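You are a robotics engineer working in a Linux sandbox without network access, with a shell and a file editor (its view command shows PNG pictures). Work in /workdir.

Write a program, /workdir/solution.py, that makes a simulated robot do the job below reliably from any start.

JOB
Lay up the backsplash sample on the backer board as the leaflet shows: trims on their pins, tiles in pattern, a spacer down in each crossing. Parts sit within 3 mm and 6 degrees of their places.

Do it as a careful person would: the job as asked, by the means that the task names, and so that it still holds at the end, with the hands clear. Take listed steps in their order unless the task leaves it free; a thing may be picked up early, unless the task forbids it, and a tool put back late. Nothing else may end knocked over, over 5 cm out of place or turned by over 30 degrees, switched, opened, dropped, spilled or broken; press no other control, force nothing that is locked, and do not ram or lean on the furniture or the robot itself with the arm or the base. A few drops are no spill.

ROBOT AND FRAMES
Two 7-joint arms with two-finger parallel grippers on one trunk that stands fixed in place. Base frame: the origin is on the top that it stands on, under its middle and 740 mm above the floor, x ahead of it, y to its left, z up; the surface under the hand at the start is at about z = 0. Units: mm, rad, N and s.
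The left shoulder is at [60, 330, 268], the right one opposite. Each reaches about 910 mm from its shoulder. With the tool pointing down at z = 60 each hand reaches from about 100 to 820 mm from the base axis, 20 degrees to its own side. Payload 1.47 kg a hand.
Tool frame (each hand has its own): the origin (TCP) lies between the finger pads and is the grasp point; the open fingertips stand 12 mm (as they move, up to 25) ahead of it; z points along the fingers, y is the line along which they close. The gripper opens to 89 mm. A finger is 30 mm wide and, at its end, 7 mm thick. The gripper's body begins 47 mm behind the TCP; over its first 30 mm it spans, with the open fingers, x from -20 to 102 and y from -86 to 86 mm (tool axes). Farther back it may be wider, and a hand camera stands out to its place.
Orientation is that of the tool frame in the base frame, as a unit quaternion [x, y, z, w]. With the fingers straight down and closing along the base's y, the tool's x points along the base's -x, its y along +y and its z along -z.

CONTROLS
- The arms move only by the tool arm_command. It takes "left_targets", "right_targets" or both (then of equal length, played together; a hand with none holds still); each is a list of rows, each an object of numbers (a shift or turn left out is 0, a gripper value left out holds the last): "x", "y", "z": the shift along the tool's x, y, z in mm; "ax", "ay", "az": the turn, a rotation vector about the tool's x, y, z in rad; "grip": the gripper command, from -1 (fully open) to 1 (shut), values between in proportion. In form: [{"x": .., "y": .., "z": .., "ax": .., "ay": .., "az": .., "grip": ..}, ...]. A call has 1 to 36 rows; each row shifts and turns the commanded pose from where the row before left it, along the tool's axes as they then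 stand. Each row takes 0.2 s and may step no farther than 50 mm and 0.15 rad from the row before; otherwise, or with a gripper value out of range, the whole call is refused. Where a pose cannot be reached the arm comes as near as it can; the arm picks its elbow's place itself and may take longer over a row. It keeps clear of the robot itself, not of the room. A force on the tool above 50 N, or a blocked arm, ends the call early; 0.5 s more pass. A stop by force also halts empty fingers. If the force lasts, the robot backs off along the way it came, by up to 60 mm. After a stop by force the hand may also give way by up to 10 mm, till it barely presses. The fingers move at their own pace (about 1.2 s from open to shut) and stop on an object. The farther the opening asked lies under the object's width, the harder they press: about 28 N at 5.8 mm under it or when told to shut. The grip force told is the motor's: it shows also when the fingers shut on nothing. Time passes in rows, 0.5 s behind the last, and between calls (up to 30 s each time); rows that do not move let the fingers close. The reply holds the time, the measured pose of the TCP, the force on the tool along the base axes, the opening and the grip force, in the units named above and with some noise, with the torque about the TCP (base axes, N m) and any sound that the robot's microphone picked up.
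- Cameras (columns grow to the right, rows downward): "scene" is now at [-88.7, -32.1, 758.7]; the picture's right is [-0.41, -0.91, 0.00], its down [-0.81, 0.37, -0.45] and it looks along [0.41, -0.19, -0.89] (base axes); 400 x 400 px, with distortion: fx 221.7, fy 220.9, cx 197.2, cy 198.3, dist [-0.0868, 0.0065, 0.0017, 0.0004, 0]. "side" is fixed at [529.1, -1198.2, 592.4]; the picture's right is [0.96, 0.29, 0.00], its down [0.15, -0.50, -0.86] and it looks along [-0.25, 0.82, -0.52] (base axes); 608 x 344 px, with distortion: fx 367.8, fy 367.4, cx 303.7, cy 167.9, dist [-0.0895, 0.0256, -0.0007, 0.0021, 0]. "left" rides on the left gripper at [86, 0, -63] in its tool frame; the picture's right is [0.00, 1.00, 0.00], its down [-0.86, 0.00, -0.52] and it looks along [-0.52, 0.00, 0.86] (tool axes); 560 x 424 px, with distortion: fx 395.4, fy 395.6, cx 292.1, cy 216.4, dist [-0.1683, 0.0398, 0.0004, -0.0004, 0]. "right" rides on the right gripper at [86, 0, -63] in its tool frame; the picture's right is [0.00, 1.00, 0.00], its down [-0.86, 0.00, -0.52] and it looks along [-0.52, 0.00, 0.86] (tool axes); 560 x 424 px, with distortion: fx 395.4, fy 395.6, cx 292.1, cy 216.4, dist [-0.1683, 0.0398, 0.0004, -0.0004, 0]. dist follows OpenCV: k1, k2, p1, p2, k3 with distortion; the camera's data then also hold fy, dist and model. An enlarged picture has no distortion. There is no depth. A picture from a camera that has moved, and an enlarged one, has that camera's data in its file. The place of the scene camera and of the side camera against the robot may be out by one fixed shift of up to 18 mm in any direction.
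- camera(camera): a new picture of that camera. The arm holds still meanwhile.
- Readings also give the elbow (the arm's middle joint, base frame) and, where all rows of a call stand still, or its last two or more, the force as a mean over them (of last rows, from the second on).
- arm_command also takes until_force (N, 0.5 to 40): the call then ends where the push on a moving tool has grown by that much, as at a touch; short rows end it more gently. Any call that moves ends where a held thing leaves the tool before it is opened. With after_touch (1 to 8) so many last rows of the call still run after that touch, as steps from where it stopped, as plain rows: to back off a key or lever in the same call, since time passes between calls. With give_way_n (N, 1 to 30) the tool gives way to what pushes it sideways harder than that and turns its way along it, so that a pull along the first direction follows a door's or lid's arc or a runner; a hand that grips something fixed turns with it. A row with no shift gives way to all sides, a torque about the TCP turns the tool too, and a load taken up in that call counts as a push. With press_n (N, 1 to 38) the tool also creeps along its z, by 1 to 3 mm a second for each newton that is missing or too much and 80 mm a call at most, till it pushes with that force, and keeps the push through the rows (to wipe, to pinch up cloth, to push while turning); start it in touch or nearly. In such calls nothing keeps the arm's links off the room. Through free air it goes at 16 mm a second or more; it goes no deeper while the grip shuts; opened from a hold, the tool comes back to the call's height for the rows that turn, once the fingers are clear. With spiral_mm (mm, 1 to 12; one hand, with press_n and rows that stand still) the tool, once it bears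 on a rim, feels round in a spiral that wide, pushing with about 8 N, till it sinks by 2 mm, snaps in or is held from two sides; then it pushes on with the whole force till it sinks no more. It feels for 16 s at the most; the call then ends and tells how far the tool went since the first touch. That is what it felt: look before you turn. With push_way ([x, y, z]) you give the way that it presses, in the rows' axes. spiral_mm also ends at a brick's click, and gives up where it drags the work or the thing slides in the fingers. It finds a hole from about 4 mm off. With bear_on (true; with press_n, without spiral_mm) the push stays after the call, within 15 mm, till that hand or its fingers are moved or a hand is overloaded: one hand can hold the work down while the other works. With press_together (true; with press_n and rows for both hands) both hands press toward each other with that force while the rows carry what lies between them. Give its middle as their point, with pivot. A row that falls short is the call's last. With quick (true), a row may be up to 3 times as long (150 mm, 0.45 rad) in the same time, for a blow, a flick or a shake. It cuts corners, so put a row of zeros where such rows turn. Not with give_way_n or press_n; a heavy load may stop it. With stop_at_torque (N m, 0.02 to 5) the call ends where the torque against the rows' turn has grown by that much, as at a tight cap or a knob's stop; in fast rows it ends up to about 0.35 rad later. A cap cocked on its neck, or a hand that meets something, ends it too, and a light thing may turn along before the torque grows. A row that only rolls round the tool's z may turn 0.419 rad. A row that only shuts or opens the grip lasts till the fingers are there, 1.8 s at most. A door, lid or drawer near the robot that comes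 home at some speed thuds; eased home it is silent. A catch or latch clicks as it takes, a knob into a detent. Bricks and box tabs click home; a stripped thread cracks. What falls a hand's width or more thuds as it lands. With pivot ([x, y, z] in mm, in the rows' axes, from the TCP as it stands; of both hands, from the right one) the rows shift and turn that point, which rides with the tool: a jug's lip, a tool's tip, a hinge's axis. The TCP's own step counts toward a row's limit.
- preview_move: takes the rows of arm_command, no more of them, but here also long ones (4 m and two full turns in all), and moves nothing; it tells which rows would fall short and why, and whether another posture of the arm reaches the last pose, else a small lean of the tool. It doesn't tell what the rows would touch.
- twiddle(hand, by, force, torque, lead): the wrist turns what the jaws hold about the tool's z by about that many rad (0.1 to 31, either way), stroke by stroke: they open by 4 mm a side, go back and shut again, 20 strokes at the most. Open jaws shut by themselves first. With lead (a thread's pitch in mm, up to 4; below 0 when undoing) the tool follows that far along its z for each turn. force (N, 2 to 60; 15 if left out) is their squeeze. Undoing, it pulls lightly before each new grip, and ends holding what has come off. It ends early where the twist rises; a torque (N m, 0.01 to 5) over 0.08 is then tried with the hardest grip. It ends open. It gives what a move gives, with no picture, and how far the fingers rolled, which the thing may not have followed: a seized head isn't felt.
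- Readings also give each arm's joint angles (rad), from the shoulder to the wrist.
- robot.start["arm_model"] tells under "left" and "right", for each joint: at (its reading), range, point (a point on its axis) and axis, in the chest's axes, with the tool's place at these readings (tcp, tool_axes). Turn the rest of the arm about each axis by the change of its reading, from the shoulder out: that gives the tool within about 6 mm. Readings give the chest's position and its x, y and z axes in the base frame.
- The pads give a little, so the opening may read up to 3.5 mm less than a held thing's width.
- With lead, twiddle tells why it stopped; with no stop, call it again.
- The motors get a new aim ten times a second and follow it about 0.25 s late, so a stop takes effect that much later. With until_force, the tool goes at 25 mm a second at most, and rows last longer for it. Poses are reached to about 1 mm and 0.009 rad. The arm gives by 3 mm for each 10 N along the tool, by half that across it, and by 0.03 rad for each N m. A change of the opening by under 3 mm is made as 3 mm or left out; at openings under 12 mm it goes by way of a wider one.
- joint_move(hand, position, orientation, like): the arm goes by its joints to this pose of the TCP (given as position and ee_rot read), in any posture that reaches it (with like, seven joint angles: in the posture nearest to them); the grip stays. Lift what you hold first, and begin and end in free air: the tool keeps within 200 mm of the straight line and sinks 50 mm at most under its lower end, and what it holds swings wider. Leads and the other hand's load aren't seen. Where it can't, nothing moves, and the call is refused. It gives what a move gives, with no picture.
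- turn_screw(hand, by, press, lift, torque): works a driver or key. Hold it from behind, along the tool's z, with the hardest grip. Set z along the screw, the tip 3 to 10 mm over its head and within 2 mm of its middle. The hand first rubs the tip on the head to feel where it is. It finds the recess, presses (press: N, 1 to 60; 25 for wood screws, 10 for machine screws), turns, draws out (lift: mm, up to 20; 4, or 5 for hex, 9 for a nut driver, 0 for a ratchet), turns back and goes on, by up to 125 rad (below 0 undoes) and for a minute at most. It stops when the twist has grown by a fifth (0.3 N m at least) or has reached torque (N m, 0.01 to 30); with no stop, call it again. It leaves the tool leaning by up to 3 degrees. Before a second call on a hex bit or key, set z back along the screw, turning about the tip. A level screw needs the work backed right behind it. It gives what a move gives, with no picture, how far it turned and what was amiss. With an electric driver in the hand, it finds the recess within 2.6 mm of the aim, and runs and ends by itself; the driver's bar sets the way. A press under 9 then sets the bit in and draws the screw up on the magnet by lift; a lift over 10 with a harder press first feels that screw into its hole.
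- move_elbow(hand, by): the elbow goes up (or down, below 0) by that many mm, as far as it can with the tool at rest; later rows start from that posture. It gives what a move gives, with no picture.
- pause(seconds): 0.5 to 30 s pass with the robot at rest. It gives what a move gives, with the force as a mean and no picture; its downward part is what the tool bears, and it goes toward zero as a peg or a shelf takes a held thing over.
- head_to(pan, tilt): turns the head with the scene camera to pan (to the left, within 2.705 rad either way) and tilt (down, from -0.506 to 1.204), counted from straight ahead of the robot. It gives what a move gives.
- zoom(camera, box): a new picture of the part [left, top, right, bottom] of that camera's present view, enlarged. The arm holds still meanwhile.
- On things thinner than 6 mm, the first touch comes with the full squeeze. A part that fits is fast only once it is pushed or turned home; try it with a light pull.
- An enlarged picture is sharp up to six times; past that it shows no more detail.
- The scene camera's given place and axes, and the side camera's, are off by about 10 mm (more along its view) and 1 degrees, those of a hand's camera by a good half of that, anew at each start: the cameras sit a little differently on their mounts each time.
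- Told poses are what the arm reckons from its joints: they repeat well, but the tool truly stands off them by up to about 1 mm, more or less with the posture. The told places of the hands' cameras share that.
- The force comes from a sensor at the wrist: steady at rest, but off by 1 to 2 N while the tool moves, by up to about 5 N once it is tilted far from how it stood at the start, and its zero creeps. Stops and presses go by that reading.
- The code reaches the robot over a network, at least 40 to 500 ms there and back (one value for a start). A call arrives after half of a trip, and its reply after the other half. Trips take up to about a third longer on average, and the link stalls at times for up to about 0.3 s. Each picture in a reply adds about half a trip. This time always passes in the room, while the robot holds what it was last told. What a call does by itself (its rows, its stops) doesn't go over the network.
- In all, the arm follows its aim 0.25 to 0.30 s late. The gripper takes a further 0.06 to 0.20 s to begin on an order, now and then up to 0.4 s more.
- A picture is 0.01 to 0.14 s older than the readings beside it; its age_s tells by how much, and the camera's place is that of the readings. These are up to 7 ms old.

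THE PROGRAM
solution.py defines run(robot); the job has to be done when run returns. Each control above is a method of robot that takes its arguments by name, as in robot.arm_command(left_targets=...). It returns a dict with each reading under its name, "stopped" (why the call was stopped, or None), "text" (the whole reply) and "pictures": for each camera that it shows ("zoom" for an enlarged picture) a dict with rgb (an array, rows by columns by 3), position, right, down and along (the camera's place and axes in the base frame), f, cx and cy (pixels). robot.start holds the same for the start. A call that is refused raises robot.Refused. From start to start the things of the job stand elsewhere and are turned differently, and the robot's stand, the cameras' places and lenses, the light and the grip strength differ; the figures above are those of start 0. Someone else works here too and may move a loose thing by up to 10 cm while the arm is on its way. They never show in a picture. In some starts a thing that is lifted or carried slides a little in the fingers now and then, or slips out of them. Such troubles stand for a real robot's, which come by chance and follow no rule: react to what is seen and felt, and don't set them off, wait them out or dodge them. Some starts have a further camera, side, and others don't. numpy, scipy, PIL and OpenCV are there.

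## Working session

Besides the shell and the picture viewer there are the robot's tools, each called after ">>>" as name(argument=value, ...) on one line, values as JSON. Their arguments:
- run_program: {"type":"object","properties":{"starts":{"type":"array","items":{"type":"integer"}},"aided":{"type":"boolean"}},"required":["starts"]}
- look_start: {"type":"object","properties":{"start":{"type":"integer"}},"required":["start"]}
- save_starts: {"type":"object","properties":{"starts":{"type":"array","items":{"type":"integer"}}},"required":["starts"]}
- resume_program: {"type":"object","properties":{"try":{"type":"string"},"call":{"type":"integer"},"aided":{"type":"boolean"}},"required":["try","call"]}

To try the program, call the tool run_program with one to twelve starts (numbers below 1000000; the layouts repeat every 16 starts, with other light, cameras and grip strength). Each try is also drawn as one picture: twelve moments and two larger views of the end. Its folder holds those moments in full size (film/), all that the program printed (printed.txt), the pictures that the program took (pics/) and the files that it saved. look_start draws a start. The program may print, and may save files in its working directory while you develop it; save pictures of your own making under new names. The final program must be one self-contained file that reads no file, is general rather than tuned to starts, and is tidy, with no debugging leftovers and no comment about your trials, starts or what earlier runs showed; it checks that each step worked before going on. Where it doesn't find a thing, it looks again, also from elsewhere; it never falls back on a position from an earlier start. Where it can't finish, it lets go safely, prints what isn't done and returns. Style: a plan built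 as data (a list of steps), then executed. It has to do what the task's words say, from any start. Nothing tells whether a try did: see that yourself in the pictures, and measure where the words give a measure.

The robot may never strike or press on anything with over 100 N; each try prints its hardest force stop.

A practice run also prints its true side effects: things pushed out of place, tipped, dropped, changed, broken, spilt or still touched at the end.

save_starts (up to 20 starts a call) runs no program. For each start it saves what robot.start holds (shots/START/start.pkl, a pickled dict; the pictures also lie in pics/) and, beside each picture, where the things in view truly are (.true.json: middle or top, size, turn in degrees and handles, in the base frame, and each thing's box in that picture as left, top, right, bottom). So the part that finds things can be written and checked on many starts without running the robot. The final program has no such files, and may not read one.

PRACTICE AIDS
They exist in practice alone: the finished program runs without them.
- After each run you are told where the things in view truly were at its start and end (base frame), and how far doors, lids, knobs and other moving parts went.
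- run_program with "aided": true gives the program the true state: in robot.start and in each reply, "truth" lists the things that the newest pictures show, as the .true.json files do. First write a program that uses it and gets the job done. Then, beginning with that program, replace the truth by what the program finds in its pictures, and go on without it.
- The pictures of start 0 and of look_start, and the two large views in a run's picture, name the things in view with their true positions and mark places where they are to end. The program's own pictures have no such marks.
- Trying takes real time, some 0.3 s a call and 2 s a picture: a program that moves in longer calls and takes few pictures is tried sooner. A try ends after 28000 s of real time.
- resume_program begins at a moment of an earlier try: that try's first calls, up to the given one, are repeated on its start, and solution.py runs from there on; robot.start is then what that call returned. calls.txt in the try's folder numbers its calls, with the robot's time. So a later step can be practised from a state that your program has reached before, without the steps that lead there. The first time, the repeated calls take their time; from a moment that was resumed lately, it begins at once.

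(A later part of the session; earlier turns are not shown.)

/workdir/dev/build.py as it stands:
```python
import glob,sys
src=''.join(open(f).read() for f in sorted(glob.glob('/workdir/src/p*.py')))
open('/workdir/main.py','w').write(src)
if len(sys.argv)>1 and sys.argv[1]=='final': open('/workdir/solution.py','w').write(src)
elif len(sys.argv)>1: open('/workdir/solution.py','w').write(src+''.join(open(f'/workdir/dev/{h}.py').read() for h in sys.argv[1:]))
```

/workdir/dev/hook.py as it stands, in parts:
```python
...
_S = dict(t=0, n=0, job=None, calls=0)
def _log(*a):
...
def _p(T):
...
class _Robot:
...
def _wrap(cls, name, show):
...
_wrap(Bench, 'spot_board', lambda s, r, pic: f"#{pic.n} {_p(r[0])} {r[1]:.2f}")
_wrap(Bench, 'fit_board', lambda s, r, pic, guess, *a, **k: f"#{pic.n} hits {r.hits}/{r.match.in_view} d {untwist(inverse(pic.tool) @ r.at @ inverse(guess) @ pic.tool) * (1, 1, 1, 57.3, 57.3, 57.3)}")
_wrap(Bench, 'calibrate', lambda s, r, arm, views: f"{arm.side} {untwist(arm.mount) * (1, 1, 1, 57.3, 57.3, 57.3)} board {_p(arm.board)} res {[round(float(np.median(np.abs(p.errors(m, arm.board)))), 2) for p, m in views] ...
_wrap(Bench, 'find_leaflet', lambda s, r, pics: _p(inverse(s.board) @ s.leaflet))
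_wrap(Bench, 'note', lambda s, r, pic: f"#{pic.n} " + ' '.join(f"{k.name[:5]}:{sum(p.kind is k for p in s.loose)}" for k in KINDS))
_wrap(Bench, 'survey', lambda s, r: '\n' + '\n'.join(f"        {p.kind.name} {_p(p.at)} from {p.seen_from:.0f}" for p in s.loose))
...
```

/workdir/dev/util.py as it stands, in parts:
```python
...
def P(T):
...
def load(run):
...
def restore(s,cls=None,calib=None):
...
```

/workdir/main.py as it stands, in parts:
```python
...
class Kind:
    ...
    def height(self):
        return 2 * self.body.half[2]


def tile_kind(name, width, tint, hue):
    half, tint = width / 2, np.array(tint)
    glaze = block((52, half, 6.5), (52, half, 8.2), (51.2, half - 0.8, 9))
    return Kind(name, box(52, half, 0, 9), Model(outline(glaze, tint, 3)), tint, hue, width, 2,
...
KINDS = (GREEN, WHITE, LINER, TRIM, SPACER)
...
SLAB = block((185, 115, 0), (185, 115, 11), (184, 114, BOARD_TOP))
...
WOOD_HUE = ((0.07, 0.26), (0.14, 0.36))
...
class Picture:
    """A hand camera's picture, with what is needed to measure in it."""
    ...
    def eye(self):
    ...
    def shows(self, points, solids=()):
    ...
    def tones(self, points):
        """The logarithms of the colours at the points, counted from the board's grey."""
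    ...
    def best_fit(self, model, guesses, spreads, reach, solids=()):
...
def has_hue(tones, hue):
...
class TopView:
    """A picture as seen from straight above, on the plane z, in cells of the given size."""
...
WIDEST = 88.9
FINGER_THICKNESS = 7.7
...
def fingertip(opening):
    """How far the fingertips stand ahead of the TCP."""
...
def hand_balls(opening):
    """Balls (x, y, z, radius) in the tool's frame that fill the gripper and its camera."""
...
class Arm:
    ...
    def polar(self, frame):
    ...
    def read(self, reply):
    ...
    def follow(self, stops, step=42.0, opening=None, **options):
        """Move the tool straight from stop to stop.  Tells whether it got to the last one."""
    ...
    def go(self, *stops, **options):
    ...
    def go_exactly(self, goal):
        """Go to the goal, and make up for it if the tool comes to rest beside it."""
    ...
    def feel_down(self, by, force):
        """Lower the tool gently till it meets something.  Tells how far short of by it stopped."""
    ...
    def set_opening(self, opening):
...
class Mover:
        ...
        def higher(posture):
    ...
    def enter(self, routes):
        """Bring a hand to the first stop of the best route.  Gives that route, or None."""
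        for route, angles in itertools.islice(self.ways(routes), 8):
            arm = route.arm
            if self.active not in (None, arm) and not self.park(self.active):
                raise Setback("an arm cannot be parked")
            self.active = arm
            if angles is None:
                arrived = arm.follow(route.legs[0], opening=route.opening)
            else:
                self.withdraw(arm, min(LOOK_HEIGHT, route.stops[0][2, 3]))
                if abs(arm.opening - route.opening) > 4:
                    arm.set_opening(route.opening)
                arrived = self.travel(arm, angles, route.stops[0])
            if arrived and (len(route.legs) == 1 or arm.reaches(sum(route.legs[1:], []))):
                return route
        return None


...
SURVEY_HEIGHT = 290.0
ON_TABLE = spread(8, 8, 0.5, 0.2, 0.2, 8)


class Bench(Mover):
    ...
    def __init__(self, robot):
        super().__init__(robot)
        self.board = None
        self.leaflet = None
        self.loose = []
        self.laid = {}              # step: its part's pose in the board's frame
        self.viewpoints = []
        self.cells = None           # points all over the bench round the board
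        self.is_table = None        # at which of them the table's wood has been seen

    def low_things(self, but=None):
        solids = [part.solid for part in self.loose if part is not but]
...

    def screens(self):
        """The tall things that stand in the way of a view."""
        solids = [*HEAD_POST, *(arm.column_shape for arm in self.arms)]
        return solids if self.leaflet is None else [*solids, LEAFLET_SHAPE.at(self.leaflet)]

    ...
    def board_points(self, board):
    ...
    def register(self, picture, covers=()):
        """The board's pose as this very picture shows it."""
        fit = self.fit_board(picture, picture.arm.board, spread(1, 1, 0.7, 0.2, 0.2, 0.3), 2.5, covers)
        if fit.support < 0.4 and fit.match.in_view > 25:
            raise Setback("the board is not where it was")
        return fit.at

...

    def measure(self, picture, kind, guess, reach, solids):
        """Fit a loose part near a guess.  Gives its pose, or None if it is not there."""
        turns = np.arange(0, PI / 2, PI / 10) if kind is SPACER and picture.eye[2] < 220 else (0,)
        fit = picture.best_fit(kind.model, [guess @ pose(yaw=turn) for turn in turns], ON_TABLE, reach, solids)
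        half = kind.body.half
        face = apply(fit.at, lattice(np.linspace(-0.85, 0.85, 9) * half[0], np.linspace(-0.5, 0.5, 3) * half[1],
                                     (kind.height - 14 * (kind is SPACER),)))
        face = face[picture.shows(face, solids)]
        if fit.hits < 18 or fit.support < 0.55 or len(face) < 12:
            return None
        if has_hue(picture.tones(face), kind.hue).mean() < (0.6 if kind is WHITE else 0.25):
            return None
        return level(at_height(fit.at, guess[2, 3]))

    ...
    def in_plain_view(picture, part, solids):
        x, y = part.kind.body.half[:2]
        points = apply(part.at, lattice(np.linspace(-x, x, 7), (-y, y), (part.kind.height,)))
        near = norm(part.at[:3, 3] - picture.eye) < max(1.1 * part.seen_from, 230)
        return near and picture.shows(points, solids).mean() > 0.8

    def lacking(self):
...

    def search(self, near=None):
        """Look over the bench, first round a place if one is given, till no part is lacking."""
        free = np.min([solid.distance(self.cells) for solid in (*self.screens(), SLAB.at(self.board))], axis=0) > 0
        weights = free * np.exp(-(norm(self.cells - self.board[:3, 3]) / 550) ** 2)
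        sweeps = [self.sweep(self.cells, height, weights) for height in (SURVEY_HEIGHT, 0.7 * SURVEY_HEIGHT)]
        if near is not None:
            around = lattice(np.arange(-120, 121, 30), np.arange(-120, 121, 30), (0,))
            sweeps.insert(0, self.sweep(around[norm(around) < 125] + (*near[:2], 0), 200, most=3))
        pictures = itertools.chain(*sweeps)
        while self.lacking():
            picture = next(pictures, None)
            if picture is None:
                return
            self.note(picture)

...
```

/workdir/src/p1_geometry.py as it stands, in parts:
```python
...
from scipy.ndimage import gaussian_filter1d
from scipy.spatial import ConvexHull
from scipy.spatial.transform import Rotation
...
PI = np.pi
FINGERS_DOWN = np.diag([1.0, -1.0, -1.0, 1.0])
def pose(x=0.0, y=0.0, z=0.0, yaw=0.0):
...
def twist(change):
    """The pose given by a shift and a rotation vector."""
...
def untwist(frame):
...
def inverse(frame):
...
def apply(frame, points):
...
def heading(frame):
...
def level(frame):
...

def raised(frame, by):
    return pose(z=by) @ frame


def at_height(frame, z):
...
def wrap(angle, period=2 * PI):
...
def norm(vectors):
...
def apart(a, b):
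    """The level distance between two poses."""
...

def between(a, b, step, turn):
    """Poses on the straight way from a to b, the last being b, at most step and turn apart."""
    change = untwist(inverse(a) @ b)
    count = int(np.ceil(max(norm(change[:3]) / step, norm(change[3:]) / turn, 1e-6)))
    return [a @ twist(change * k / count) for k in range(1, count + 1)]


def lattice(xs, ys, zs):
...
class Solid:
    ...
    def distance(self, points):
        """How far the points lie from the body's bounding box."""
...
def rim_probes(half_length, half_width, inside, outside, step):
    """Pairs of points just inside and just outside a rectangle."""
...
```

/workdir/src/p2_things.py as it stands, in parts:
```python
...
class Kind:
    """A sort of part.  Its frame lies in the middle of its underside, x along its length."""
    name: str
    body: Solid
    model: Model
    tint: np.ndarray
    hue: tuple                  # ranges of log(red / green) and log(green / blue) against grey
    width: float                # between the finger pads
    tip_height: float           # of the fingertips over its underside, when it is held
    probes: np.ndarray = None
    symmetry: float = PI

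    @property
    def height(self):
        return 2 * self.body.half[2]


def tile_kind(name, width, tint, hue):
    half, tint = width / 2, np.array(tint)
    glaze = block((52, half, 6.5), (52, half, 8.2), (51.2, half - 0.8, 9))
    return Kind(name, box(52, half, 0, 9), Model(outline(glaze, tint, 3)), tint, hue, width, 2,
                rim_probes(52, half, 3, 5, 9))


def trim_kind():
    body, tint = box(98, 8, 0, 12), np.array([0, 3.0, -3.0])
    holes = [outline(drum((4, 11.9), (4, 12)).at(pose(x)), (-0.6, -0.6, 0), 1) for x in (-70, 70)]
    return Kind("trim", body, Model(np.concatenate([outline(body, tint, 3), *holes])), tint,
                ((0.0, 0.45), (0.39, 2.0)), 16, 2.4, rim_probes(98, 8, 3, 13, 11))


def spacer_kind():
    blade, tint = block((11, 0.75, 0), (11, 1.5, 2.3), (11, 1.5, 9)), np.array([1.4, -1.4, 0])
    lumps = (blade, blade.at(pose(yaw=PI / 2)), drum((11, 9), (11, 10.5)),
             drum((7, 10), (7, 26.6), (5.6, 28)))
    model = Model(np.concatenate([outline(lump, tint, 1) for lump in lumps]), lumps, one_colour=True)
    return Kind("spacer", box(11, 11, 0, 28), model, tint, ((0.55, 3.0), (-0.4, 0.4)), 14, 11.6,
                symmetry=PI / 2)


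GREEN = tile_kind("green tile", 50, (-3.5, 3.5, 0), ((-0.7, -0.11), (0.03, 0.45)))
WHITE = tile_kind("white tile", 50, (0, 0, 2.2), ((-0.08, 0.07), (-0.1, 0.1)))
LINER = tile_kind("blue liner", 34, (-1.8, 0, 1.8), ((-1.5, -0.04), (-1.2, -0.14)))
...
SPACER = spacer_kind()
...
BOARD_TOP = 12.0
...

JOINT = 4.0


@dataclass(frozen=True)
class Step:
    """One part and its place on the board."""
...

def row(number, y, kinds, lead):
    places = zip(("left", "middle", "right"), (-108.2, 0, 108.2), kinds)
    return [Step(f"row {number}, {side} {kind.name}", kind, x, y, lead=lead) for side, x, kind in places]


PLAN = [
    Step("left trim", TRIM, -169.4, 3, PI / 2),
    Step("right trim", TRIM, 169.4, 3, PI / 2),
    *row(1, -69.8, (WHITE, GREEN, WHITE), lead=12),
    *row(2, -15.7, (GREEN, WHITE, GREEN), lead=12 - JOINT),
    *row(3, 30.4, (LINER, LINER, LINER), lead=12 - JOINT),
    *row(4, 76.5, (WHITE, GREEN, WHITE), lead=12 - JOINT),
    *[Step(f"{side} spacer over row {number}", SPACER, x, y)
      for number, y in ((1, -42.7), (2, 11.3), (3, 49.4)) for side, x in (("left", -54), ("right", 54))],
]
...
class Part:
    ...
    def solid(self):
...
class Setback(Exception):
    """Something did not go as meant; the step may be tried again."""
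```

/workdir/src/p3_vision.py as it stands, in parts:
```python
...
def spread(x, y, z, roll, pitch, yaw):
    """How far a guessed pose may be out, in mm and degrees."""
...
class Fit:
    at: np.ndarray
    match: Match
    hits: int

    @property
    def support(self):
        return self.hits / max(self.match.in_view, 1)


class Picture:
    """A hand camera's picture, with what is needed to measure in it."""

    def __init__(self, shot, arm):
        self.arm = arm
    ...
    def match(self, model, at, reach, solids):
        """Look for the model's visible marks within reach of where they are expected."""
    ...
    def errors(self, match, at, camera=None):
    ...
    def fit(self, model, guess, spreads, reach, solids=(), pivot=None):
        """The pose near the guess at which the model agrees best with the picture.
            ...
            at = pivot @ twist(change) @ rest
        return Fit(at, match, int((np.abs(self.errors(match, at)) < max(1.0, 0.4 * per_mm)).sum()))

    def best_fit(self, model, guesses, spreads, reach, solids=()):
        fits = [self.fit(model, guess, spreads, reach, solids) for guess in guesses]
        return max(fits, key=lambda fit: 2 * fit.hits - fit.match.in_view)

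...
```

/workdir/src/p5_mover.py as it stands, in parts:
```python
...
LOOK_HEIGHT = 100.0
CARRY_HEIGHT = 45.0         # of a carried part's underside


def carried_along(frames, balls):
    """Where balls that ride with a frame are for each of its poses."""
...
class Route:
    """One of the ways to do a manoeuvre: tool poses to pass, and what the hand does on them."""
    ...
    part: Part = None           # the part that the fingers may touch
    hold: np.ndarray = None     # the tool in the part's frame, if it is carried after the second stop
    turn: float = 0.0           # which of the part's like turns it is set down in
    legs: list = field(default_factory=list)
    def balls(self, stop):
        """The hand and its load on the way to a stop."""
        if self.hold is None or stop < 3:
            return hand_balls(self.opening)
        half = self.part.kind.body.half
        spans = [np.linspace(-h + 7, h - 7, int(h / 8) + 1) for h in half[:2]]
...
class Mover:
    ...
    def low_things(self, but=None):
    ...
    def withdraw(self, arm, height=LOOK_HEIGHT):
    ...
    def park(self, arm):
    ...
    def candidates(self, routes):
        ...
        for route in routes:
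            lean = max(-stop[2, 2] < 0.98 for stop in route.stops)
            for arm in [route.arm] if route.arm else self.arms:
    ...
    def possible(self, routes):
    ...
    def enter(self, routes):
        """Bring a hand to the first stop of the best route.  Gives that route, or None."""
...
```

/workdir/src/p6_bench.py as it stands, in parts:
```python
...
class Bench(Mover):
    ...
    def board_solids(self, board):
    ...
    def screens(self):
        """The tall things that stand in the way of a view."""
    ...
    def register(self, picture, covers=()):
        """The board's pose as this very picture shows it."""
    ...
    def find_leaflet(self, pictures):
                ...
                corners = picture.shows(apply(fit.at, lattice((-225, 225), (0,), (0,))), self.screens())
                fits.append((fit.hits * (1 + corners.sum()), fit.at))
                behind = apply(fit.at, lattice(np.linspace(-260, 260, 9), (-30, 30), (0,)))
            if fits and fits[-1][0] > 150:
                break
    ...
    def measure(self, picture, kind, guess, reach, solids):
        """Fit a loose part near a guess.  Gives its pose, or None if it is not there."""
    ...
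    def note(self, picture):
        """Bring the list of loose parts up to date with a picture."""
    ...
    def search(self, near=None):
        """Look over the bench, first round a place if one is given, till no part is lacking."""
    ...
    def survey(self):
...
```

View /tmp/a.png

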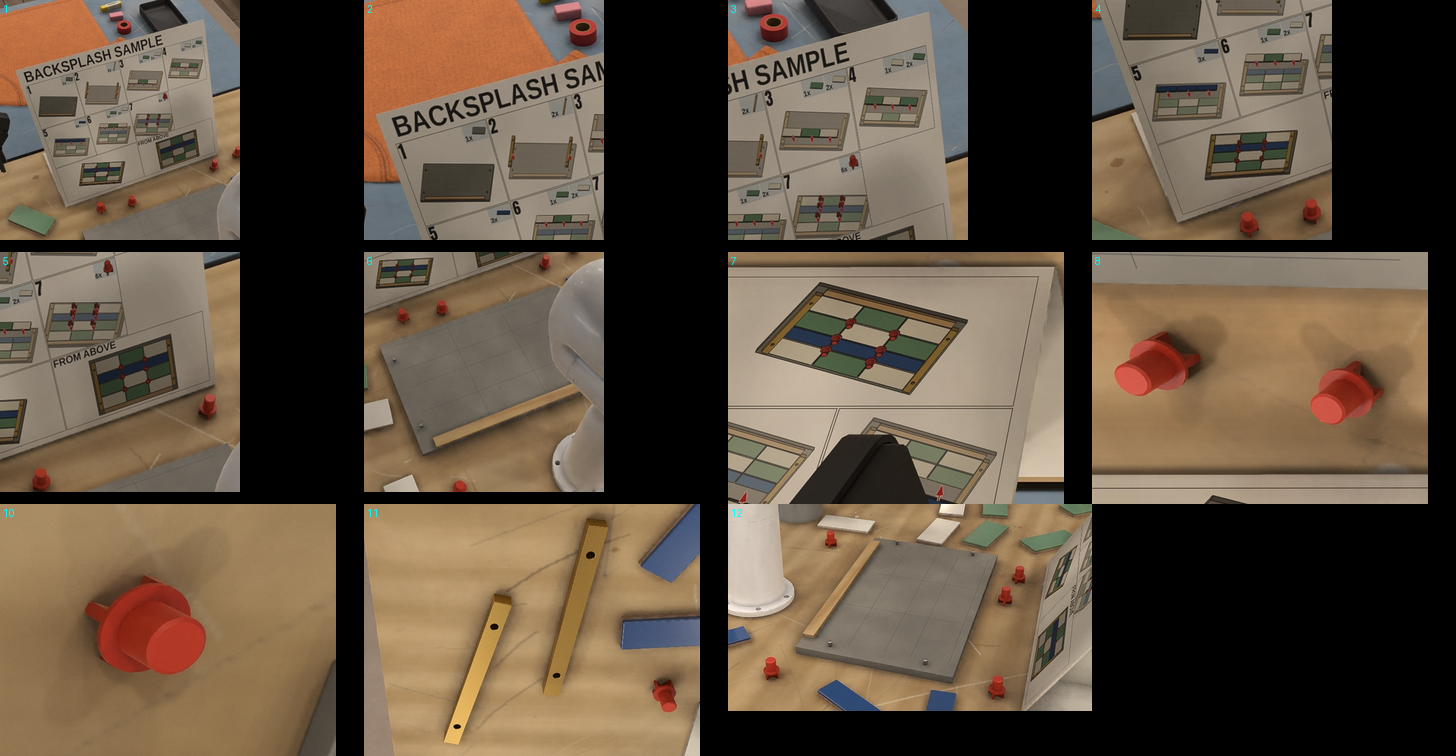

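```bash
cd /workdir; cp -r src /tmp/src_before_p7; python3 - <<'E'
import re
def sub(f,a,b,n=1):
    s=open(f).read(); assert s.count(a)>=1,(f,a); open(f,'w').write(s.replace(a,b) if n==0 else s.replace(a,b,n))
# geometry
sub('src/p1_geometry.py','from scipy.spatial import ConvexHull','from scipy.spatial import ConvexHull, Delaunay')
sub('src/p1_geometry.py','''def raised(frame, by):''','''def tilt(frame):
    return np.arccos(min(abs(frame[2, 2]), 1))


def raised(frame, by):''')
sub('src/p1_geometry.py','''def between(a, b, step, turn):''','''def alike(a, b, distance, degrees):
    change = untwist(inverse(a) @ b)
    return norm(change[:3]) < distance and norm(change[3:]) < np.radians(degrees)


def between(a, b, step, turn):''')
# things
sub('src/p2_things.py','''    probes: np.ndarray = None
    symmetry: float = PI
''','''    shifts: tuple               # how far from its middle, toward the camera, it may be gripped
    probes: np.ndarray = None
    symmetry: float = PI
    sides: int = 2              # the number of ways round that the hand can take it
''')
sub('src/p2_things.py','''tint, hue, width, 2,
                rim_probes(52, half, 3, 5, 9))''','''tint, hue, width, 2,
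                (0, 15, -15, 30), rim_probes(52, half, 3, 5, 9))''')
sub('src/p2_things.py','16, 2.4, rim_probes','16, 2.4, (5, 20, 35), rim_probes')
sub('src/p2_things.py','''14, 11.6,
                symmetry=PI / 2)''','''14, 11.6, (0,),
                symmetry=PI / 2, sides=8)''')
sub('src/p2_things.py','''JOINT = 4.0
''','''JOINT = 4.0
FINGER_ROOM = 15.0
''')
sub('src/p2_things.py','''    places = zip(("left", "middle", "right"), (-108.2, 0, 108.2), kinds)
    return [Step(f"row {number}, {side} {kind.name}", kind, x, y, lead=lead) for side, x, kind in places]
''','''    places = (("left", -108.2, ends), ("right", 108.2, ends), ("middle", 0, middle))
    return [Step(f"row {number}, {side} {kind.name}", kind, x, y, lead=lead) for side, x, kind in places]
''')
sub('src/p2_things.py','def row(number, y, kinds, lead):','def row(number, y, ends, middle, lead=FINGER_ROOM - JOINT):')
sub('src/p2_things.py','''    *row(1, -69.8, (WHITE, GREEN, WHITE), lead=12),
    *row(2, -15.7, (GREEN, WHITE, GREEN), lead=12 - JOINT),
    *row(3, 30.4, (LINER, LINER, LINER), lead=12 - JOINT),
    *row(4, 76.5, (WHITE, GREEN, WHITE), lead=12 - JOINT),
''','''    *row(1, -69.9, ends=WHITE, middle=GREEN, lead=FINGER_ROOM),
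    *row(2, -15.7, ends=GREEN, middle=WHITE),
    *row(3, 30.5, ends=LINER, middle=LINER),
    *row(4, 76.7, ends=WHITE, middle=GREEN),
''')
sub('src/p2_things.py','((1, -42.7), (2, 11.3), (3, 49.4))','((1, -42.8), (2, 11.4), (3, 49.6))')
# vision
sub('src/p3_vision.py','''    hits: int

    @property
    def support(self):
        return self.hits / max(self.match.in_view, 1)
''','''    hits: int
    pinning: int                # the hits that would tell of a shift in the way that shows least

    @property
    def support(self):
        return self.hits / max(self.match.in_view, 1)

    @property
    def merit(self):
        return 2 * self.hits - self.match.in_view
''')
sub('src/p3_vision.py','''        return Fit(at, match, int((np.abs(self.errors(match, at)) < max(1.0, 0.4 * per_mm)).sum()))
''','''        hit, *shifted = [np.abs(self.errors(match, at @ shift)) < max(1.0, 0.4 * per_mm)
                         for shift in (pose(), pose(x=3), pose(y=3))]
        return Fit(at, match, hit.sum(), min((hit & ~still).sum() for still in shifted))
''')
sub('src/p3_vision.py','key=lambda fit: 2 * fit.hits - fit.match.in_view)','key=lambda fit: fit.merit)')
# mover
sub('src/p5_mover.py','''CARRY_HEIGHT = 45.0         # of a carried part's underside
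''','''CARRY_HEIGHT = 45.0         # of a carried part's underside
RELEASE = 4.0               # the fingers open by this much to let a part go
LOOK, GRASP, LIFT, CARRY, HOVER, SEAT = range(6)        # the stops of a route that moves a part
''')
sub('src/p5_mover.py','''    hold: np.ndarray = None     # the tool in the part's frame, if it is carried after the second stop
''','''    hold: np.ndarray = None     # the tool in the part's frame, if the part is carried
''')
sub('src/p5_mover.py','''        if self.hold is None or stop < 3:
            return hand_balls(self.opening)
''','''        if self.hold is None or stop <= LIFT:
            return hand_balls(self.opening)
        if stop == SEAT:
            return hand_balls(self.part.kind.width + RELEASE)
''')
sub('src/p5_mover.py','lean = max(-stop[2, 2] < 0.98 for stop in route.stops)','lean = tilt(route.stops[0]) > 0.2')
sub('src/p6_bench.py','''                fits.append((fit.hits * (1 + corners.sum()), fit.at))''','''                fits.append((fit.merit * (1 + corners.sum()), fit.at))''')
sub('src/p6_bench.py','if fits and fits[-1][0] > 150:','if fits and fits[-1][0] > 125:')
E
cat > src/p7_handler.py <<'E'
# ------------------------------------------------------------------------------- handling parts

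HOVER_HEIGHT = 15.0         # a held part is lined up this far over its place
IN_HAND = spread(5, 0.4, 2, 0.5, 5, 0.5)
SPACER_IN_HAND = spread(3, 0.4, 2, 0.5, 5, 4)


class Handler(Bench):
    """Picks parts up, carries them, sets them down and slides them."""

    def __init__(self, robot):
        super().__init__(robot)
        self.held = None            # the route on which a part is in the fingers
        self.variety = 0.0          # grows with each setback, so that other routes get their turn
        self.chance = np.random.default_rng(0)

    def carry_routes(self, part, place=None, plain=False):
        """Ways to pick a part up and, if a place is given, to set it down there."""
        kind, flat, routes = part.kind, level(part.at), []
        grips = [(kind.shifts[0], 12)] if plain else itertools.product(kind.shifts, (12, 6))
        turns = [0] if place is None else np.arange(0, 2 * PI, kind.symmetry)
        for (shift, room), side, turn in itertools.product(grips, range(kind.sides), turns):
            hold = (pose(yaw=2 * PI * side / kind.sides)
                    @ pose(shift, 0, fingertip(kind.width) + kind.tip_height) @ FINGERS_DOWN)
            stops = [at_height(flat @ hold, LOOK_HEIGHT + flat[2, 3]), part.at @ hold,
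                     at_height(flat, CARRY_HEIGHT) @ hold]
            cost = abs(shift) / 10 + (12 - room) / 3 + self.variety * self.chance.random()
            if place is not None:
                end = place @ pose(yaw=turn)
                stops += [at_height(end, CARRY_HEIGHT) @ hold, raised(end, HOVER_HEIGHT) @ hold, end @ hold]
                cost += apart(flat, end) / 300 + abs(wrap(heading(end) - heading(flat))) / 3
            routes.append(Route(stops, kind.width + room, cost, part=part, hold=hold, turn=turn))
        return routes

    def approach(self, parts, routes_for):
        """Bring a hand over one of the parts and look at it closely.  Gives the route on, or None."""
        route = self.enter([route for part in parts for route in routes_for(part)])
        if route is None:
            return None
        for _ in range(4):
            arm, part, viewpoint = route.arm, route.part, route.arm.aim
            self.note(arm.picture(), part)
            route = self.enter(routes_for(part))
            if route is None:
                raise Setback(f"a {part.kind.name} lies otherwise than it seemed")
            if route.arm is arm and alike(arm.aim, viewpoint, 35, 50):
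                return route
        raise Setback("no steady way to a part was found")

    def pick_up(self, route):
        arm, part, drop = route.arm, route.part, 28
        arm.go(raised(route.stops[GRASP], drop))
        self.note(arm.picture(), part)
        grasp = part.at @ route.hold
        if not alike(grasp, route.stops[GRASP], 5, 20 if part.kind is SPACER else 5):
            raise Setback(f"the {part.kind.name} has moved")
        if not alike(raised(grasp, drop), arm.aim, 1, 1):
            arm.go(raised(grasp, drop))
        if arm.feel_down(drop, 5) > 2.5:
            raise Setback("a finger met something on its way down")
        arm.set_opening(part.kind.width - 7)
        if not self.grips(route):
            raise Setback(f"the fingers did not close on the {part.kind.name}")
        self.loose.remove(part)
        self.held = route

    @staticmethod
    def grips(route):
        return abs(route.arm.opening - route.part.kind.width + 0.5) < 3

    def carry(self):
        route = self.held
        route.arm.go(*route.legs[LIFT], route.stops[LIFT], *route.legs[CARRY], route.stops[CARRY], *route.legs[HOVER])
        if not self.grips(route):
            raise Setback(f"the {route.part.kind.name} slipped out")

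    def in_hand(self, picture):
        """Where the held part is, which may have slid or turned between the pads."""
        route, kind = self.held, self.held.part.kind
        spreads = SPACER_IN_HAND if kind is SPACER else IN_HAND
        for slides, pitches in (((0, -6, 6), (0,)), (range(-24, 25, 8), (0, -0.12, 0.12, -0.25, 0.25))):
            guesses = [picture.tool @ twist([slide, 0, 15, 0, pitch, 0]) @ pose(z=-15) @ inverse(route.hold)
                       for slide in slides for pitch in pitches]
            fits = [picture.fit(kind.model, guess, spreads, 4, pivot=guess @ pose(yaw=heading(route.hold)))
                    for guess in guesses]
            fit = max(fits, key=lambda each: each.merit)
            if fit.support > 0.6 and fit.pinning > 6:
                route.hold = inverse(fit.at) @ picture.tool
                return fit.at
        raise Setback(f"the {kind.name} is not seen between the fingers")

    def let_go(self):
        """Open the fingers and lift them off the part.  Gives the part, loose again."""
        route, arm, part = self.held, self.held.arm, self.held.part
        part.at = level(arm.tool @ inverse(route.hold))
        part.at[2, 3] = self.ground(part.at[None, :3, 3])[0]
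        arm.set_opening(part.kind.width + RELEASE)
        self.held = None
        self.loose.append(part)
        arm.go(raised(arm.aim, 24))
        return part

    def put_down(self):
        """Lower the held part onto whatever is under it."""
        arm = self.held.arm
        arm.feel_down((arm.aim @ inverse(self.held.hold))[2, 3] + 4, 4)
        return self.let_go()

    def put_back(self):
        """Return the held part along its way to where it lay."""
        route, arm = self.held, self.held.arm
        way = [route.stops[LIFT], *route.legs[CARRY]]
        reached = np.argmin([apart(arm.aim, each) + 50 * norm(untwist(inverse(arm.aim) @ each)[3:]) for each in way])
        arm.follow([at_height(arm.aim, way[0][2, 3]), *way[reached::-1]])
        self.put_down()

    # Parts that cannot be taken straight to their place.

    def has_room(self, part, at, margin):
        """Whether the part could lie flat at the pose with the margin free round it."""
        x, y = part.kind.body.half[:2] + margin
        points = apply(at, lattice(np.linspace(-x, x, int(x / 4)), np.linspace(-y, y, int(y / 3) + 1), (1,)))
        return all(solid.distance(points).min() > 0 for solid in (*self.low_things(part), *self.screens()))

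    def free_spots(self, part, near):
        """Poses on the bare table where the part has room, the nearest first."""
        cells = self.cells[self.worktop.find_simplex(self.cells[:, :2]) >= 0]
        for cell in cells[np.argsort(norm(cells - near))]:
            if self.is_table[norm(self.cells - cell) < part.kind.body.half[0] + 10].all():
                spots = (pose(*cell, heading(self.board) + turn) for turn in np.arange(4) * PI / 4)
                yield from (spot for spot in spots if self.has_room(part, spot, 22))

    def move_aside(self, parts, onward=None):
        """Take one of the parts to a free spot, from which it can go on to a place if one is given."""
        for part in parts:
            if not self.possible(self.carry_routes(part)):
                continue
            near = (part.at + (part.at if onward is None else onward))[:3, 3] / 2
            for spot in itertools.islice(self.free_spots(part, near), 120):
                if onward is not None and not self.possible(self.carry_routes(Part(part.kind, spot), onward, True)):
                    continue
                route = self.approach([part], lambda each, spot=spot: self.carry_routes(each, spot))
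                if route is not None:
                    self.pick_up(route)
                    self.carry()
                    self.put_down()
                    return True
        return False

    def drag_routes(self, part, shift):
        """Ways to slide a part by pressing on it with shut fingers, leaning them to reach far."""
        routes, top = [], apply(part.at, (0, 0, part.kind.height + 3))
        for arm in self.arms:
            for lean, turn in ((0, 0), (0, PI / 2), (0, -PI / 2), (0, PI), (0.35, 0), (0.6, 0)):
                touch = (pose(*top, arm.polar(part.at)[1] + turn) @ FINGERS_DOWN @ twist([0, 0, 0, 0, lean, 0])
                         @ pose(10 * (lean > 0), 0, -fingertip(0)))
                stops = [raised(touch, 60), touch, pose(*shift) @ touch]
                routes.append(Route(stops, 0, 5 * lean + self.variety * self.chance.random(), arm, part))
        return routes

    def drag(self, part, shift):
        route = self.approach([part], lambda each: self.drag_routes(each, shift))
        if route is None:
            return False
        arm = route.arm
        arm.go(raised(route.stops[1], 4))
        arm.feel_down(12, 3)
        arm.follow([pose(*shift) @ arm.aim], step=5, press_n=4, push_way=(-arm.aim[2, :3]).tolist())
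        part.at = pose(*shift) @ part.at
        arm.aim = arm.tool
        arm.go(raised(arm.aim, 60))
        self.note(arm.picture(), part)
        return True

    def drag_clear(self, parts):
        """Slide one of the parts to where the fingers can take it."""
        for length, part in itertools.product((12, 30, 60, 100, 150), parts):
            for bearing in heading(part.at) + PI / 2 + np.arange(16) * PI / 8:
                shift = length * np.array([np.cos(bearing), np.sin(bearing)])
                way = [pose(*shift * share) @ part.at for share in np.linspace(0, 1, length // 10 + 2)[1:]]
                short_of_it = Part(part.kind, pose(*shift * 0.75) @ part.at)
                if (all(self.has_room(part, at, -1 if length < 40 else 6) for at in way)
                        and self.possible([replace(route, part=part)
                                           for route in self.carry_routes(short_of_it, plain=True)])
                        and self.drag(part, shift)):
                    return True
        return False

    def fetch(self, kind, place):
        """Pick up a part of the kind and bring it over the place."""
        for _ in range(8):
            if not any(part.kind is kind for part in self.loose):
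                self.search()
            strays = [part for part in self.loose if self.on_board(part)]
            parts = [part for part in strays or self.loose if part.kind is kind]
            if len(strays) == 1 and parts or not strays:
                route = self.approach(parts, lambda part: self.carry_routes(part, place))
                if route is not None:
                    self.pick_up(route)
                    return self.carry()
            if not (self.move_aside(strays) if strays else self.move_aside(parts, place)):
                if not self.drag_clear(strays or parts):
                    break
        raise Setback(f"no {kind.name} can be brought to its place")


E
cat > src/p8_job.py <<'E'
# -------------------------------------------------------------------------------------- the job

ATTEMPTS = 8
PECKS = ((0, 0), (0, 0), (1, 0), (-1, 0), (0, 1), (0, -1), (1, 1), (-1, -1), (1, -1), (-1, 1))


class Job(Handler):
    """Lays the parts on the board and checks them there."""

    def target(self, step):
        """Where the step's part is to be set down, in the board's frame."""
        if step.kind is not SPACER:
            return pose(y=step.lead) @ step.place
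        corners = np.vstack([apply(at, lattice(*((-half, half) for half in laid.kind.body.half[:2]), (0,)))
                             for laid, at in self.laid.items() if laid.lead])
        return pose(*corners[np.argsort(norm(corners - step.place[:3, 3]))[:4]].mean(axis=0))

    def line_up(self, place):
        """The tool pose that puts the held part at the place, from pictures that show part and board."""
        arm, kind = self.held.arm, self.held.part.kind
        for _ in range(4):
            picture = arm.picture()
            at = self.in_hand(picture)
            board = self.register(picture, [kind.body.at(at)])
            seen = inverse(board) @ at
            seen = level(seen) if tilt(seen) < 0.035 else seen
            board = level(board)
            goal = board @ place @ pose(yaw=self.held.turn) @ inverse(seen) @ inverse(board) @ picture.tool
            if tilt(goal) > 0.3 or apart(goal, picture.tool) > 35:
                raise Setback(f"the {kind.name} has slid too far in the fingers")
            if alike(raised(goal, HOVER_HEIGHT), picture.tool, 3, 2):
                return goal
            arm.go(raised(goal, HOVER_HEIGHT))
        raise Setback(f"the {kind.name} does not line up")

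    def seat(self, step, place):
        """Lower the held part till it is down, starting afresh whenever it lands on something."""
        arm = self.held.arm
        inward = -2.5 * np.sign(step.x) * (step.lead > 0)        # keeps a tile off the trim beside it
        for x, y in PECKS:
            goal = self.line_up(place)
            start = pose(*self.board[:2, :2] @ (x + inward, y), HOVER_HEIGHT - 3) @ goal
            arm.go_exactly(start)
            if arm.feel_down(HOVER_HEIGHT, 4 if step.lead else 7) < 6:
                break
            arm.go(raised(arm.aim, 5), raised(goal, HOVER_HEIGHT))
        else:
            raise Setback(f"the {step.kind.name} does not go down")
        if step.lead:
            arm.go_exactly(at_height(goal, arm.tool[2, 3] + 0.5))

    def gauge(self, picture, part):
        """Measure a part that lies on the board.  Gives its pose in the board's frame, and that frame."""
        board = self.register(picture)
        guess = board @ at_height(inverse(self.board) @ part.at, BOARD_TOP)
        fit = picture.fit(part.kind.model, guess, ON_BOARD, 4, self.board_solids(board))
        if fit.support < 0.55 or fit.pinning < 5:
            raise Setback(f"the {part.kind.name} does not lie where it was put")
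        at = level(inverse(board) @ fit.at)
        part.at = self.board @ at_height(at, BOARD_TOP)
        return at, level(board)

    def push_home(self, step, part, at, board):
        """Close the joint by pushing the tile with the back of a finger.  Gives its last measure."""
        def tool(y, lift, opening, turn):
            y += (step.kind.width + opening) / 2 + FINGER_THICKNESS
            z = BOARD_TOP + 3 + lift + fingertip(opening)
            return at_height(board @ pose(at[0, 3], y, 0, turn), z) @ FINGERS_DOWN

        route = self.enter([
            Route([tool(y, lift, opening, turn) for y, lift in ((at[1, 3] + 6, 20), (at[1, 3] + 6, 0), (step.y + 3, 0))],
                  opening, cost, part=part) for opening, cost in ((14, 0), (0, 1)) for turn in (0, PI)])
        if route is None:
            raise Setback(f"there is no way to push the {step.kind.name} home")
        arm = route.arm
        if arm.feel_down(20, 5) > 2:
            raise Setback("a finger met something on its way down")
        arm.follow([route.stops[2]], step=3, until_force=6)
        part.at = self.board @ pose(y=step.y + 2 - at[1, 3]) @ at
        for _ in range(5):
            at, _ = self.gauge(arm.picture(), part)
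            left = at[1, 3] - step.y
            if left < 0.5:
                break
            arm.follow([pose(*self.board[:2, 1] * -0.9 * left) @ arm.aim], step=2, until_force=6)
            part.at = self.board @ pose(y=-0.8 * left) @ at
        back = pose(*self.board[:2, 1] * 3) @ arm.aim
        arm.go(back, raised(back, 35))
        return self.gauge(arm.picture(), part)[0]

    @staticmethod
    def misfit(step, at):
        """How far a part is off its place: the larger of its shift in mm and its turn in degrees."""
        turn = np.degrees(wrap(heading(at) - step.yaw, step.kind.symmetry))
        return max(apart(at, step.place), abs(turn) / (2.5 if step.kind is SPACER else 1))

    def lay(self, step, tolerance):
        place = self.target(step)
        self.fetch(step.kind, self.board @ place)
        self.seat(step, place)
        part = self.let_go()
        at, board = self.gauge(self.active.picture(), part)
        if step.lead:
            if abs(at[0, 3] - step.x) > 0.8 * tolerance or self.misfit(step, pose(y=-step.lead) @ at) > 4:
                raise Setback(f"the {step.kind.name} came to lie askew")
            at = self.push_home(step, part, at, board)
        if self.misfit(step, at) > (tolerance if step.lead else 2.4):
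            raise Setback(f"the {step.kind.name} is off its place")
        self.loose.remove(part)
        self.laid[step] = at_height(at, BOARD_TOP)

    def empty_hand(self):
        """Let go of whatever is held, at a safe place, and lift the hand."""
        arm = self.active
        if self.held is not None and self.grips(self.held):
            self.put_back()
        elif arm is not None and arm.aim[2, 3] < 45 and self.held is None:
            arm.set_opening(min(arm.opening + RELEASE, WIDEST))
        self.held = None
        if arm is not None:
            self.withdraw(arm)

    def carry_out(self, step):
        """Do a step, trying again after setbacks.  Gives None, or what stood in the way in the end."""
        trouble = None
        for attempt in range(ATTEMPTS):
            self.variety = attempt // 2 * 2.0
            try:
                if trouble is not None:
                    near = self.active.tool[:3, 3]
                    self.empty_hand()
                    self.search(near)
                self.lay(step, min(1.2 + 0.25 * attempt, 2.2))
                return None
            except Setback as setback:
                trouble = setback
        return trouble

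    def stand_clear(self):
        try:
            self.empty_hand()
        except Setback as setback:
            print(f"While letting go: {setback}.")
        if self.active is not None:
            self.park(self.active)


def run(robot):
    job = Job(robot)
    try:
        job.survey()
        for step in PLAN:
            trouble = job.carry_out(step)
            if trouble is not None:
                raise trouble
    except Setback as setback:
        print(f"Stopped: {setback}.")
    job.stand_clear()
    missing = [step.name for step in PLAN if step not in job.laid]
    print("Not done: " + "; ".join(missing) if missing else "The sample is laid up.")
E
```

```text
(no output)
```

```bash
cd /workdir; cat > dev/ed.py <<'E'
def sub(f,a,b,n=1):
    import glob
    f=glob.glob(f'/workdir/src/{f}*')[0] if '/' not in f else f
    s=open(f).read(); assert s.count(a)>=1,(f,a); assert n==0 or s.count(a)==1,('many',f,a); open(f,'w').write(s.replace(a,b))
def block(f,start,end,new):
    """replace from the text start up to (not including) the text end"""
    import glob
    f=glob.glob(f'/workdir/src/{f}*')[0] if '/' not in f else f
    s=open(f).read(); i=s.index(start); j=s.index(end,i+1) if end else len(s); open(f,'w').write(s[:i]+new+s[j:])
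E
python3 - <<'E'
import sys; sys.path.insert(0,'dev')
from ed import *
sub('p1','from scipy.spatial import','from scipy.optimize import linprog\nfrom scipy.spatial import')
sub('p2','''        return 2 * self.body.half[2]
''','''        return 2 * self.body.half[2]

    def footprint(self, margin, z=0.0):
        """Points all over its underside, widened by the margin."""
        return lattice(*(np.linspace(-half, half, int(half / 3) + 2) for half in self.body.half[:2] + margin), (z,))
''')
sub('p5','''            if arrived and (len(route.legs) == 1''','''            if arrived and abs(arm.opening - route.opening) > 4:
                arm.set_opening(route.opening)
            if arrived and (len(route.legs) == 1''')
sub('p6','''ON_TABLE = spread(8, 8, 0.5, 0.2, 0.2, 8)
''','''LYING_FLAT = spread(8, 8, 0.5, 0.2, 0.2, 8)
PROPPED_UP = spread(8, 8, 3, 5, 4, 8)
''')
sub('p6','''        self.is_table = None        # at which of them the table's wood has been seen
''','''        self.is_table = None        # at which of them the table's wood has been seen
        self.worktop = None         # the area between the parts as they first lay
''')
sub('p6','''    def screens(self):''','''    def on_board(self, part):
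        return SLAB.at(self.board).distance(apply(at_height(level(part.at), 1), part.kind.footprint(-3))).min() == 0

    @staticmethod
    def ground(points, solids):
        """The height of the highest of the solids under each point."""
        heights = np.zeros(len(points))
        for solid in solids:
            top = solid.frame[2, 3] + solid.middle[2] + solid.half[2]
            heights = np.maximum(heights, top * (solid.distance(points * (1, 1, 0) + (0, 0, top - 1)) == 0))
        return heights

    def screens(self):''')
sub('p6','spread(1, 1, 0.7, 0.2, 0.2, 0.3), 2.5, covers)','spread(1.2, 1.2, 0.8, 0.25, 0.25, 0.4), 3.5, covers)')
block('p6','    def measure(self','    @staticmethod\n    def in_plain_view','''    def resting_poses(self, kind, guess):
        """How a part may lie at a guessed place: flat on the lowest ground there, or on what stands higher."""
        solids = self.board_solids(self.board) + [
            part.solid for part in self.loose if part.kind is not SPACER
            and (part.kind.width != kind.width or apart(part.at, guess) > 20)]
        spots = kind.footprint(-2)
        heights = self.ground(apply(level(guess), spots), solids)
        poses = [(at_height(level(guess), heights.min()), LYING_FLAT)]
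        if np.ptp(heights) > 1:
            rise_x, rise_y, z = linprog((0, 0, 1), -(spots + (0, 0, 1)), -heights, bounds=(None, None)).x
            poses.append((at_height(level(guess), z) @ twist([0, 0, 0, *np.arctan([rise_y, -rise_x]), 0]), PROPPED_UP))
        return poses

    def measure(self, picture, kind, guess, solids):
        """Fit a loose part near a guess.  Gives its pose, or None if it is not there."""
        turns = np.arange(0, PI / 2, PI / 10) if kind is SPACER and picture.eye[2] < 220 else (0,)
        sight = apply(guess, (0, 0, kind.height)) - picture.eye
        starts = self.resting_poses(kind, guess) + [(guess, PROPPED_UP)] * int(tilt(guess) > 0.02)
        found = []
        for start, spreads in starts:
            start = pose(*sight[:2] * (start - guess)[2, 3] / sight[2]) @ start
            fit = picture.best_fit(kind.model, [start @ pose(yaw=turn) for turn in turns], spreads, 7, solids)
            face = apply(fit.at, kind.footprint(-4, kind.height - 14 * (kind is SPACER)))
            face = face[picture.shows(face, solids)]
            if fit.hits < 18 or fit.pinning < 3 or fit.support < 0.55 or len(face) < 0.4 * len(kind.footprint(-4)):
                continue
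            if has_hue(picture.tones(face), kind.hue).mean() > (0.6 if kind is WHITE else 0.25):
                found.append((fit.support + 0.15, level(at_height(fit.at, start[2, 3]))) if spreads is LYING_FLAT
                             else (fit.support, fit.at))
        return max(found, key=lambda entry: entry[0])[1] if found else None

    def guesses(self, picture):
        """Kinds and rough poses of what looks like parts, on the table and, if one is lacking, on the board."""
        for z in (0, 15) if self.laid and self.lacking() else (0,):
            view = TopView(picture, z + 10, 2.0, self.screens())
            for kind in KINDS:
                for guess in view.guesses(kind):
                    if (SLAB.at(self.board).distance(guess[:3, 3]) < 40 if z
                            else norm(self.cells - guess[:3, 3]).min() < 30):
                        yield kind, at_height(guess, z + 10 - kind.height if kind is not SPACER else z)

    def is_laid(self, kind, at):
        return any(step.kind.width == kind.width and apart(at, self.board @ laid) < 18
                   for step, laid in self.laid.items())

    def note(self, picture, wanted=None):
        """Bring the list of loose parts up to date with a picture, which has to show the wanted part."""
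        solids = [*self.screens(), *self.board_solids(self.board)]
        self.is_table |= picture.shows(self.cells, solids) & has_hue(picture.tones(self.cells), WOOD_HUE)
        found = []
        for kind, guess in itertools.chain([(wanted.kind, wanted.at)] if wanted else [], self.guesses(picture)):
            if self.is_laid(kind, guess) or any(apart(guess, part.at) < 10 for part in found):
                continue
            at = self.measure(picture, kind, guess, solids)
            if at is not None and not self.is_laid(kind, at) and all(apart(at, part.at) > 14 for part in found):
                found.append(Part(kind, at, norm(at[:3, 3] - picture.eye)))
        kind = wanted and wanted.kind
        for part in list(self.loose):
            fresh = [each for each in found if apart(each.at, part.at) < 20 and each.kind.width == part.kind.width]
            if fresh:
                self.merge(part, fresh[0], part is wanted)
                found.remove(fresh[0])
            elif part is wanted or self.in_plain_view(picture, part, solids):
                self.loose.remove(part)
        self.loose += found
        if wanted and (wanted not in self.loose or wanted.kind is not kind):
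            raise Setback(f"the {kind.name} is not where it was")

    @staticmethod
    def merge(part, fresh, wanted):
        if fresh.kind is GREEN or fresh.seen_from < 220:        # a glint can make green look white from afar
            part.kind = fresh.kind
        if wanted or fresh.seen_from < 1.15 * part.seen_from or apart(fresh.at, part.at) > 5:
            turn = heading(part.at) - heading(fresh.at)
            part.at = fresh.at @ pose(yaw=turn - wrap(turn, part.kind.symmetry))
            part.seen_from = fresh.seen_from

''')
sub('p6','''        x, y = part.kind.body.half[:2]
        points = apply(part.at, lattice(np.linspace(-x, x, 7), (-y, y), (part.kind.height,)))
''','''        points = apply(part.at, part.kind.footprint(3, part.kind.height))
''')
sub('p6','picture.shows(points, solids).mean() > 0.8','picture.shows(points, solids).mean() > 0.9')
sub('p6','''    def search(self, near=None):
        """Look over the bench, first round a place if one is given, till no part is lacking."""''','''    def search(self, kinds, near=None):
        """Look over the bench, first round a place if one is given, till no part of these kinds is lacking."""''')
sub('p6','''        if near is not None:
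''','''        if near is not None:
            self.viewpoints = []
''')
sub('p6','while self.lacking():','while set(self.lacking()) & set(kinds):')
sub('p6','''        self.search()
''','''        self.search(KINDS)
        self.worktop = Delaunay([point[:2] for point in (*self.board_points(self.board),
                                                         *(part.at[:3, 3] for part in self.loose))])
''')
# handler
sub('p7','''        if not self.grips(route):
            raise Setback(f"the fingers did not close on the {part.kind.name}")''','''        if abs(arm.opening - part.kind.width + 0.5) > 3:
            arm.set_opening(route.opening)
            raise Setback(f"the fingers did not close on the {part.kind.name}")''')
block('p7','    @staticmethod\n    def grips','    def carry(self)','''    def still_holds(self):
        return self.held is not None and self.held.arm.opening > self.held.part.kind.width - 4.5

''')
sub('p7','''        if not self.grips(route):
            raise Setback(f"the {route.part.kind.name} slipped out")''','''        if not self.still_holds():
            raise Setback(f"the {route.part.kind.name} slipped out")''')
sub('p7','self.ground(part.at[None, :3, 3])[0]','self.ground(part.at[None, :3, 3], self.low_things())[0]')
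block('p7','        x, y = part.kind.body.half[:2] + margin','    def free_spots','''        solids = self.low_things(part)
        around, under = apply(at, part.kind.footprint(margin, 1)), apply(at, part.kind.footprint(-6))
        return (all(solid.distance(around).min() > 0 for solid in (*solids, *self.screens()))
                and (self.ground(under, solids) > at[2, 3] - 2).all())

''')
sub('p7','itertools.product((12, 30, 60, 100, 150), parts)','itertools.product((16, 30, 60, 100, 150), parts)')
block('p7','    def fetch(self',None,'''    def fetch(self, kind, place):
        """Pick up a part of the kind and bring it over the place, clearing the board of strays first."""
        for _ in range(8):
            strays = [part for part in self.loose if self.on_board(part)]
            parts = strays or [part for part in self.loose if part.kind is kind]
            in_the_way = len(strays) > 1 or any(part.kind is not kind for part in strays)
            route = None if in_the_way else self.approach(parts, lambda part: self.carry_routes(part, place))
            if route is not None:
                self.pick_up(route)
                self.carry()
                return
            if not (self.move_aside(parts, None if in_the_way else place) or self.drag_clear(parts)):
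                break
        raise Setback(f"no {kind.name} can be brought to its place")


''')
sub('p8','ATTEMPTS = 8\n','ATTEMPTS = 8\nON_BOARD = spread(3, 3, 0.4, 0.15, 0.15, 3)\n')
sub('p8','''        part = self.let_go()
''','''        part = self.let_go()
        part.at = self.board @ place
''')
block('p8','        arm = self.active\n        if self.held is not None and self.grips','    def carry_out','''        if self.still_holds():
            self.put_back()
        self.held = None
        if self.active is not None:
            self.withdraw(self.active)

''')
sub('p8','self.search(near)','self.search([step.kind], near)')
E
cat > dev/job.py <<'E'
def _truth(j, kindname=None, near=None):
    t = _S['last'].get('truth')
    if not t or near is None: return ''
    b = [x for x in t if x['name'] != 'backer board']
    if not b: return ''
    x = min(b, key=lambda x: norm(np.array(x['centre'][:2]) - near[:2, 3]))
    return f" TRUE {x['centre']} y{x['yaw']} t{x['tilt']}"
def _fit(f): return f"{f.hits}/{f.match.in_view} pin{f.pinning}"
_pf = Picture.fit
def _pf2(self, *a, **k):
    r = _pf(self, *a, **k); _S.setdefault('fits', []).append(r); _S['fits'] = _S['fits'][-50:]; return r
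Picture.fit = _pf2
def _best(at): return next((_fit(f) for f in _S['fits'][::-1] if f.at is at), _fit(_S['fits'][-1]))
_wrap(Handler, 'in_hand', lambda s, r, pic: f"#{pic.n} hold {_p(s.held.hold)} {_best(r)}")
_wrap(Handler, 'pick_up', lambda s, r, route: f"{route.part.kind.name} {_p(route.part.at)} hold {_p(route.hold)} w {route.arm.opening}" + _truth(s, near=route.part.at))
_wrap(Job, 'line_up', lambda s, r, place: f"goal {_p(r)} from {_p(s.held.arm.tool)}")
_wrap(Arm, 'feel_down', lambda s, r, by, force: f"by {by:.1f} short {r:.1f}")
_wrap(Job, 'gauge', lambda s, r, pic, part: f"#{pic.n} {part.kind.name} {_p(r[0])} {_fit(_S['fits'][-1])}" + _truth(s, near=part.at))
_wrap(Handler, 'move_aside', lambda s, r, *a: f"-> {r}")
_wrap(Handler, 'drag', lambda s, r, part, shift: f"{shift} -> {r} {_p(part.at)}")
_wrap(Handler, 'drag_clear', lambda s, r, *a: f"-> {r}")
_wrap(Job, 'carry_out', lambda s, r, step: f"===== {step.name}: " + (f"{_p(s.laid[step])} misfit {s.misfit(step, s.laid[step]):.2f}" if r is None else f"FAILED {r}"))
_run = run
def run(robot):
    try: _run(_Robot(robot))
    except Exception: _log(_tb.format_exc()); print(_tb.format_exc()[-600:])
    print(_S['t'], _S['n'], 'cpu %.0f' % _time.process_time(), 'setbacks', open('log.txt').read().count('SETBACK'))
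E
sed -i "s/_wrap(Bench, 'note', lambda s, r, pic: /_wrap(Bench, 'note', lambda s, r, pic, w=None: (f'wanted {_p(w.at)} ' if w else '') + /" dev/hook.py
sed -i 's/hits {r.hits}\/{r.match.in_view} d/hits {r.hits}\/{r.match.in_view} pin{r.pinning} d/' dev/hook.py
python3 dev/build.py hook job; python3 -m pyflakes main.py 2>&1 | head; cat > /tmp/t1.py <<'E'
import sys; sys.path.insert(0,'/workdir/dev')
from util import *
for run in ('008_start100','008_start101','008_start103'):
    S=load(run); last=S[-1]
    t=time.time()
    b,_=restore(last); b.loose=[]
    cal={s['side']:s for s in S}
    for s in S:
        _,pic=restore(s,calib=cal[s['side']])
        if s['n']>1: b.note(pic)
    print(run,len(S),[k.name for k in b.lacking()],len(b.loose),'%.1f s'%(time.time()-t),[P(p.at) for p in b.loose if abs(p.at[2,3])>0.1])
E
python3 /tmp/t1.py
```

```text
python3.13: No module named pyflakes
008_start100 30 [] 20 9.5 s []
008_start101 21 ['trim'] 20 6.4 s ['(559.1,-101.4,12.0 y1.2)']
008_start103 23 [] 20 8.0 s []
```

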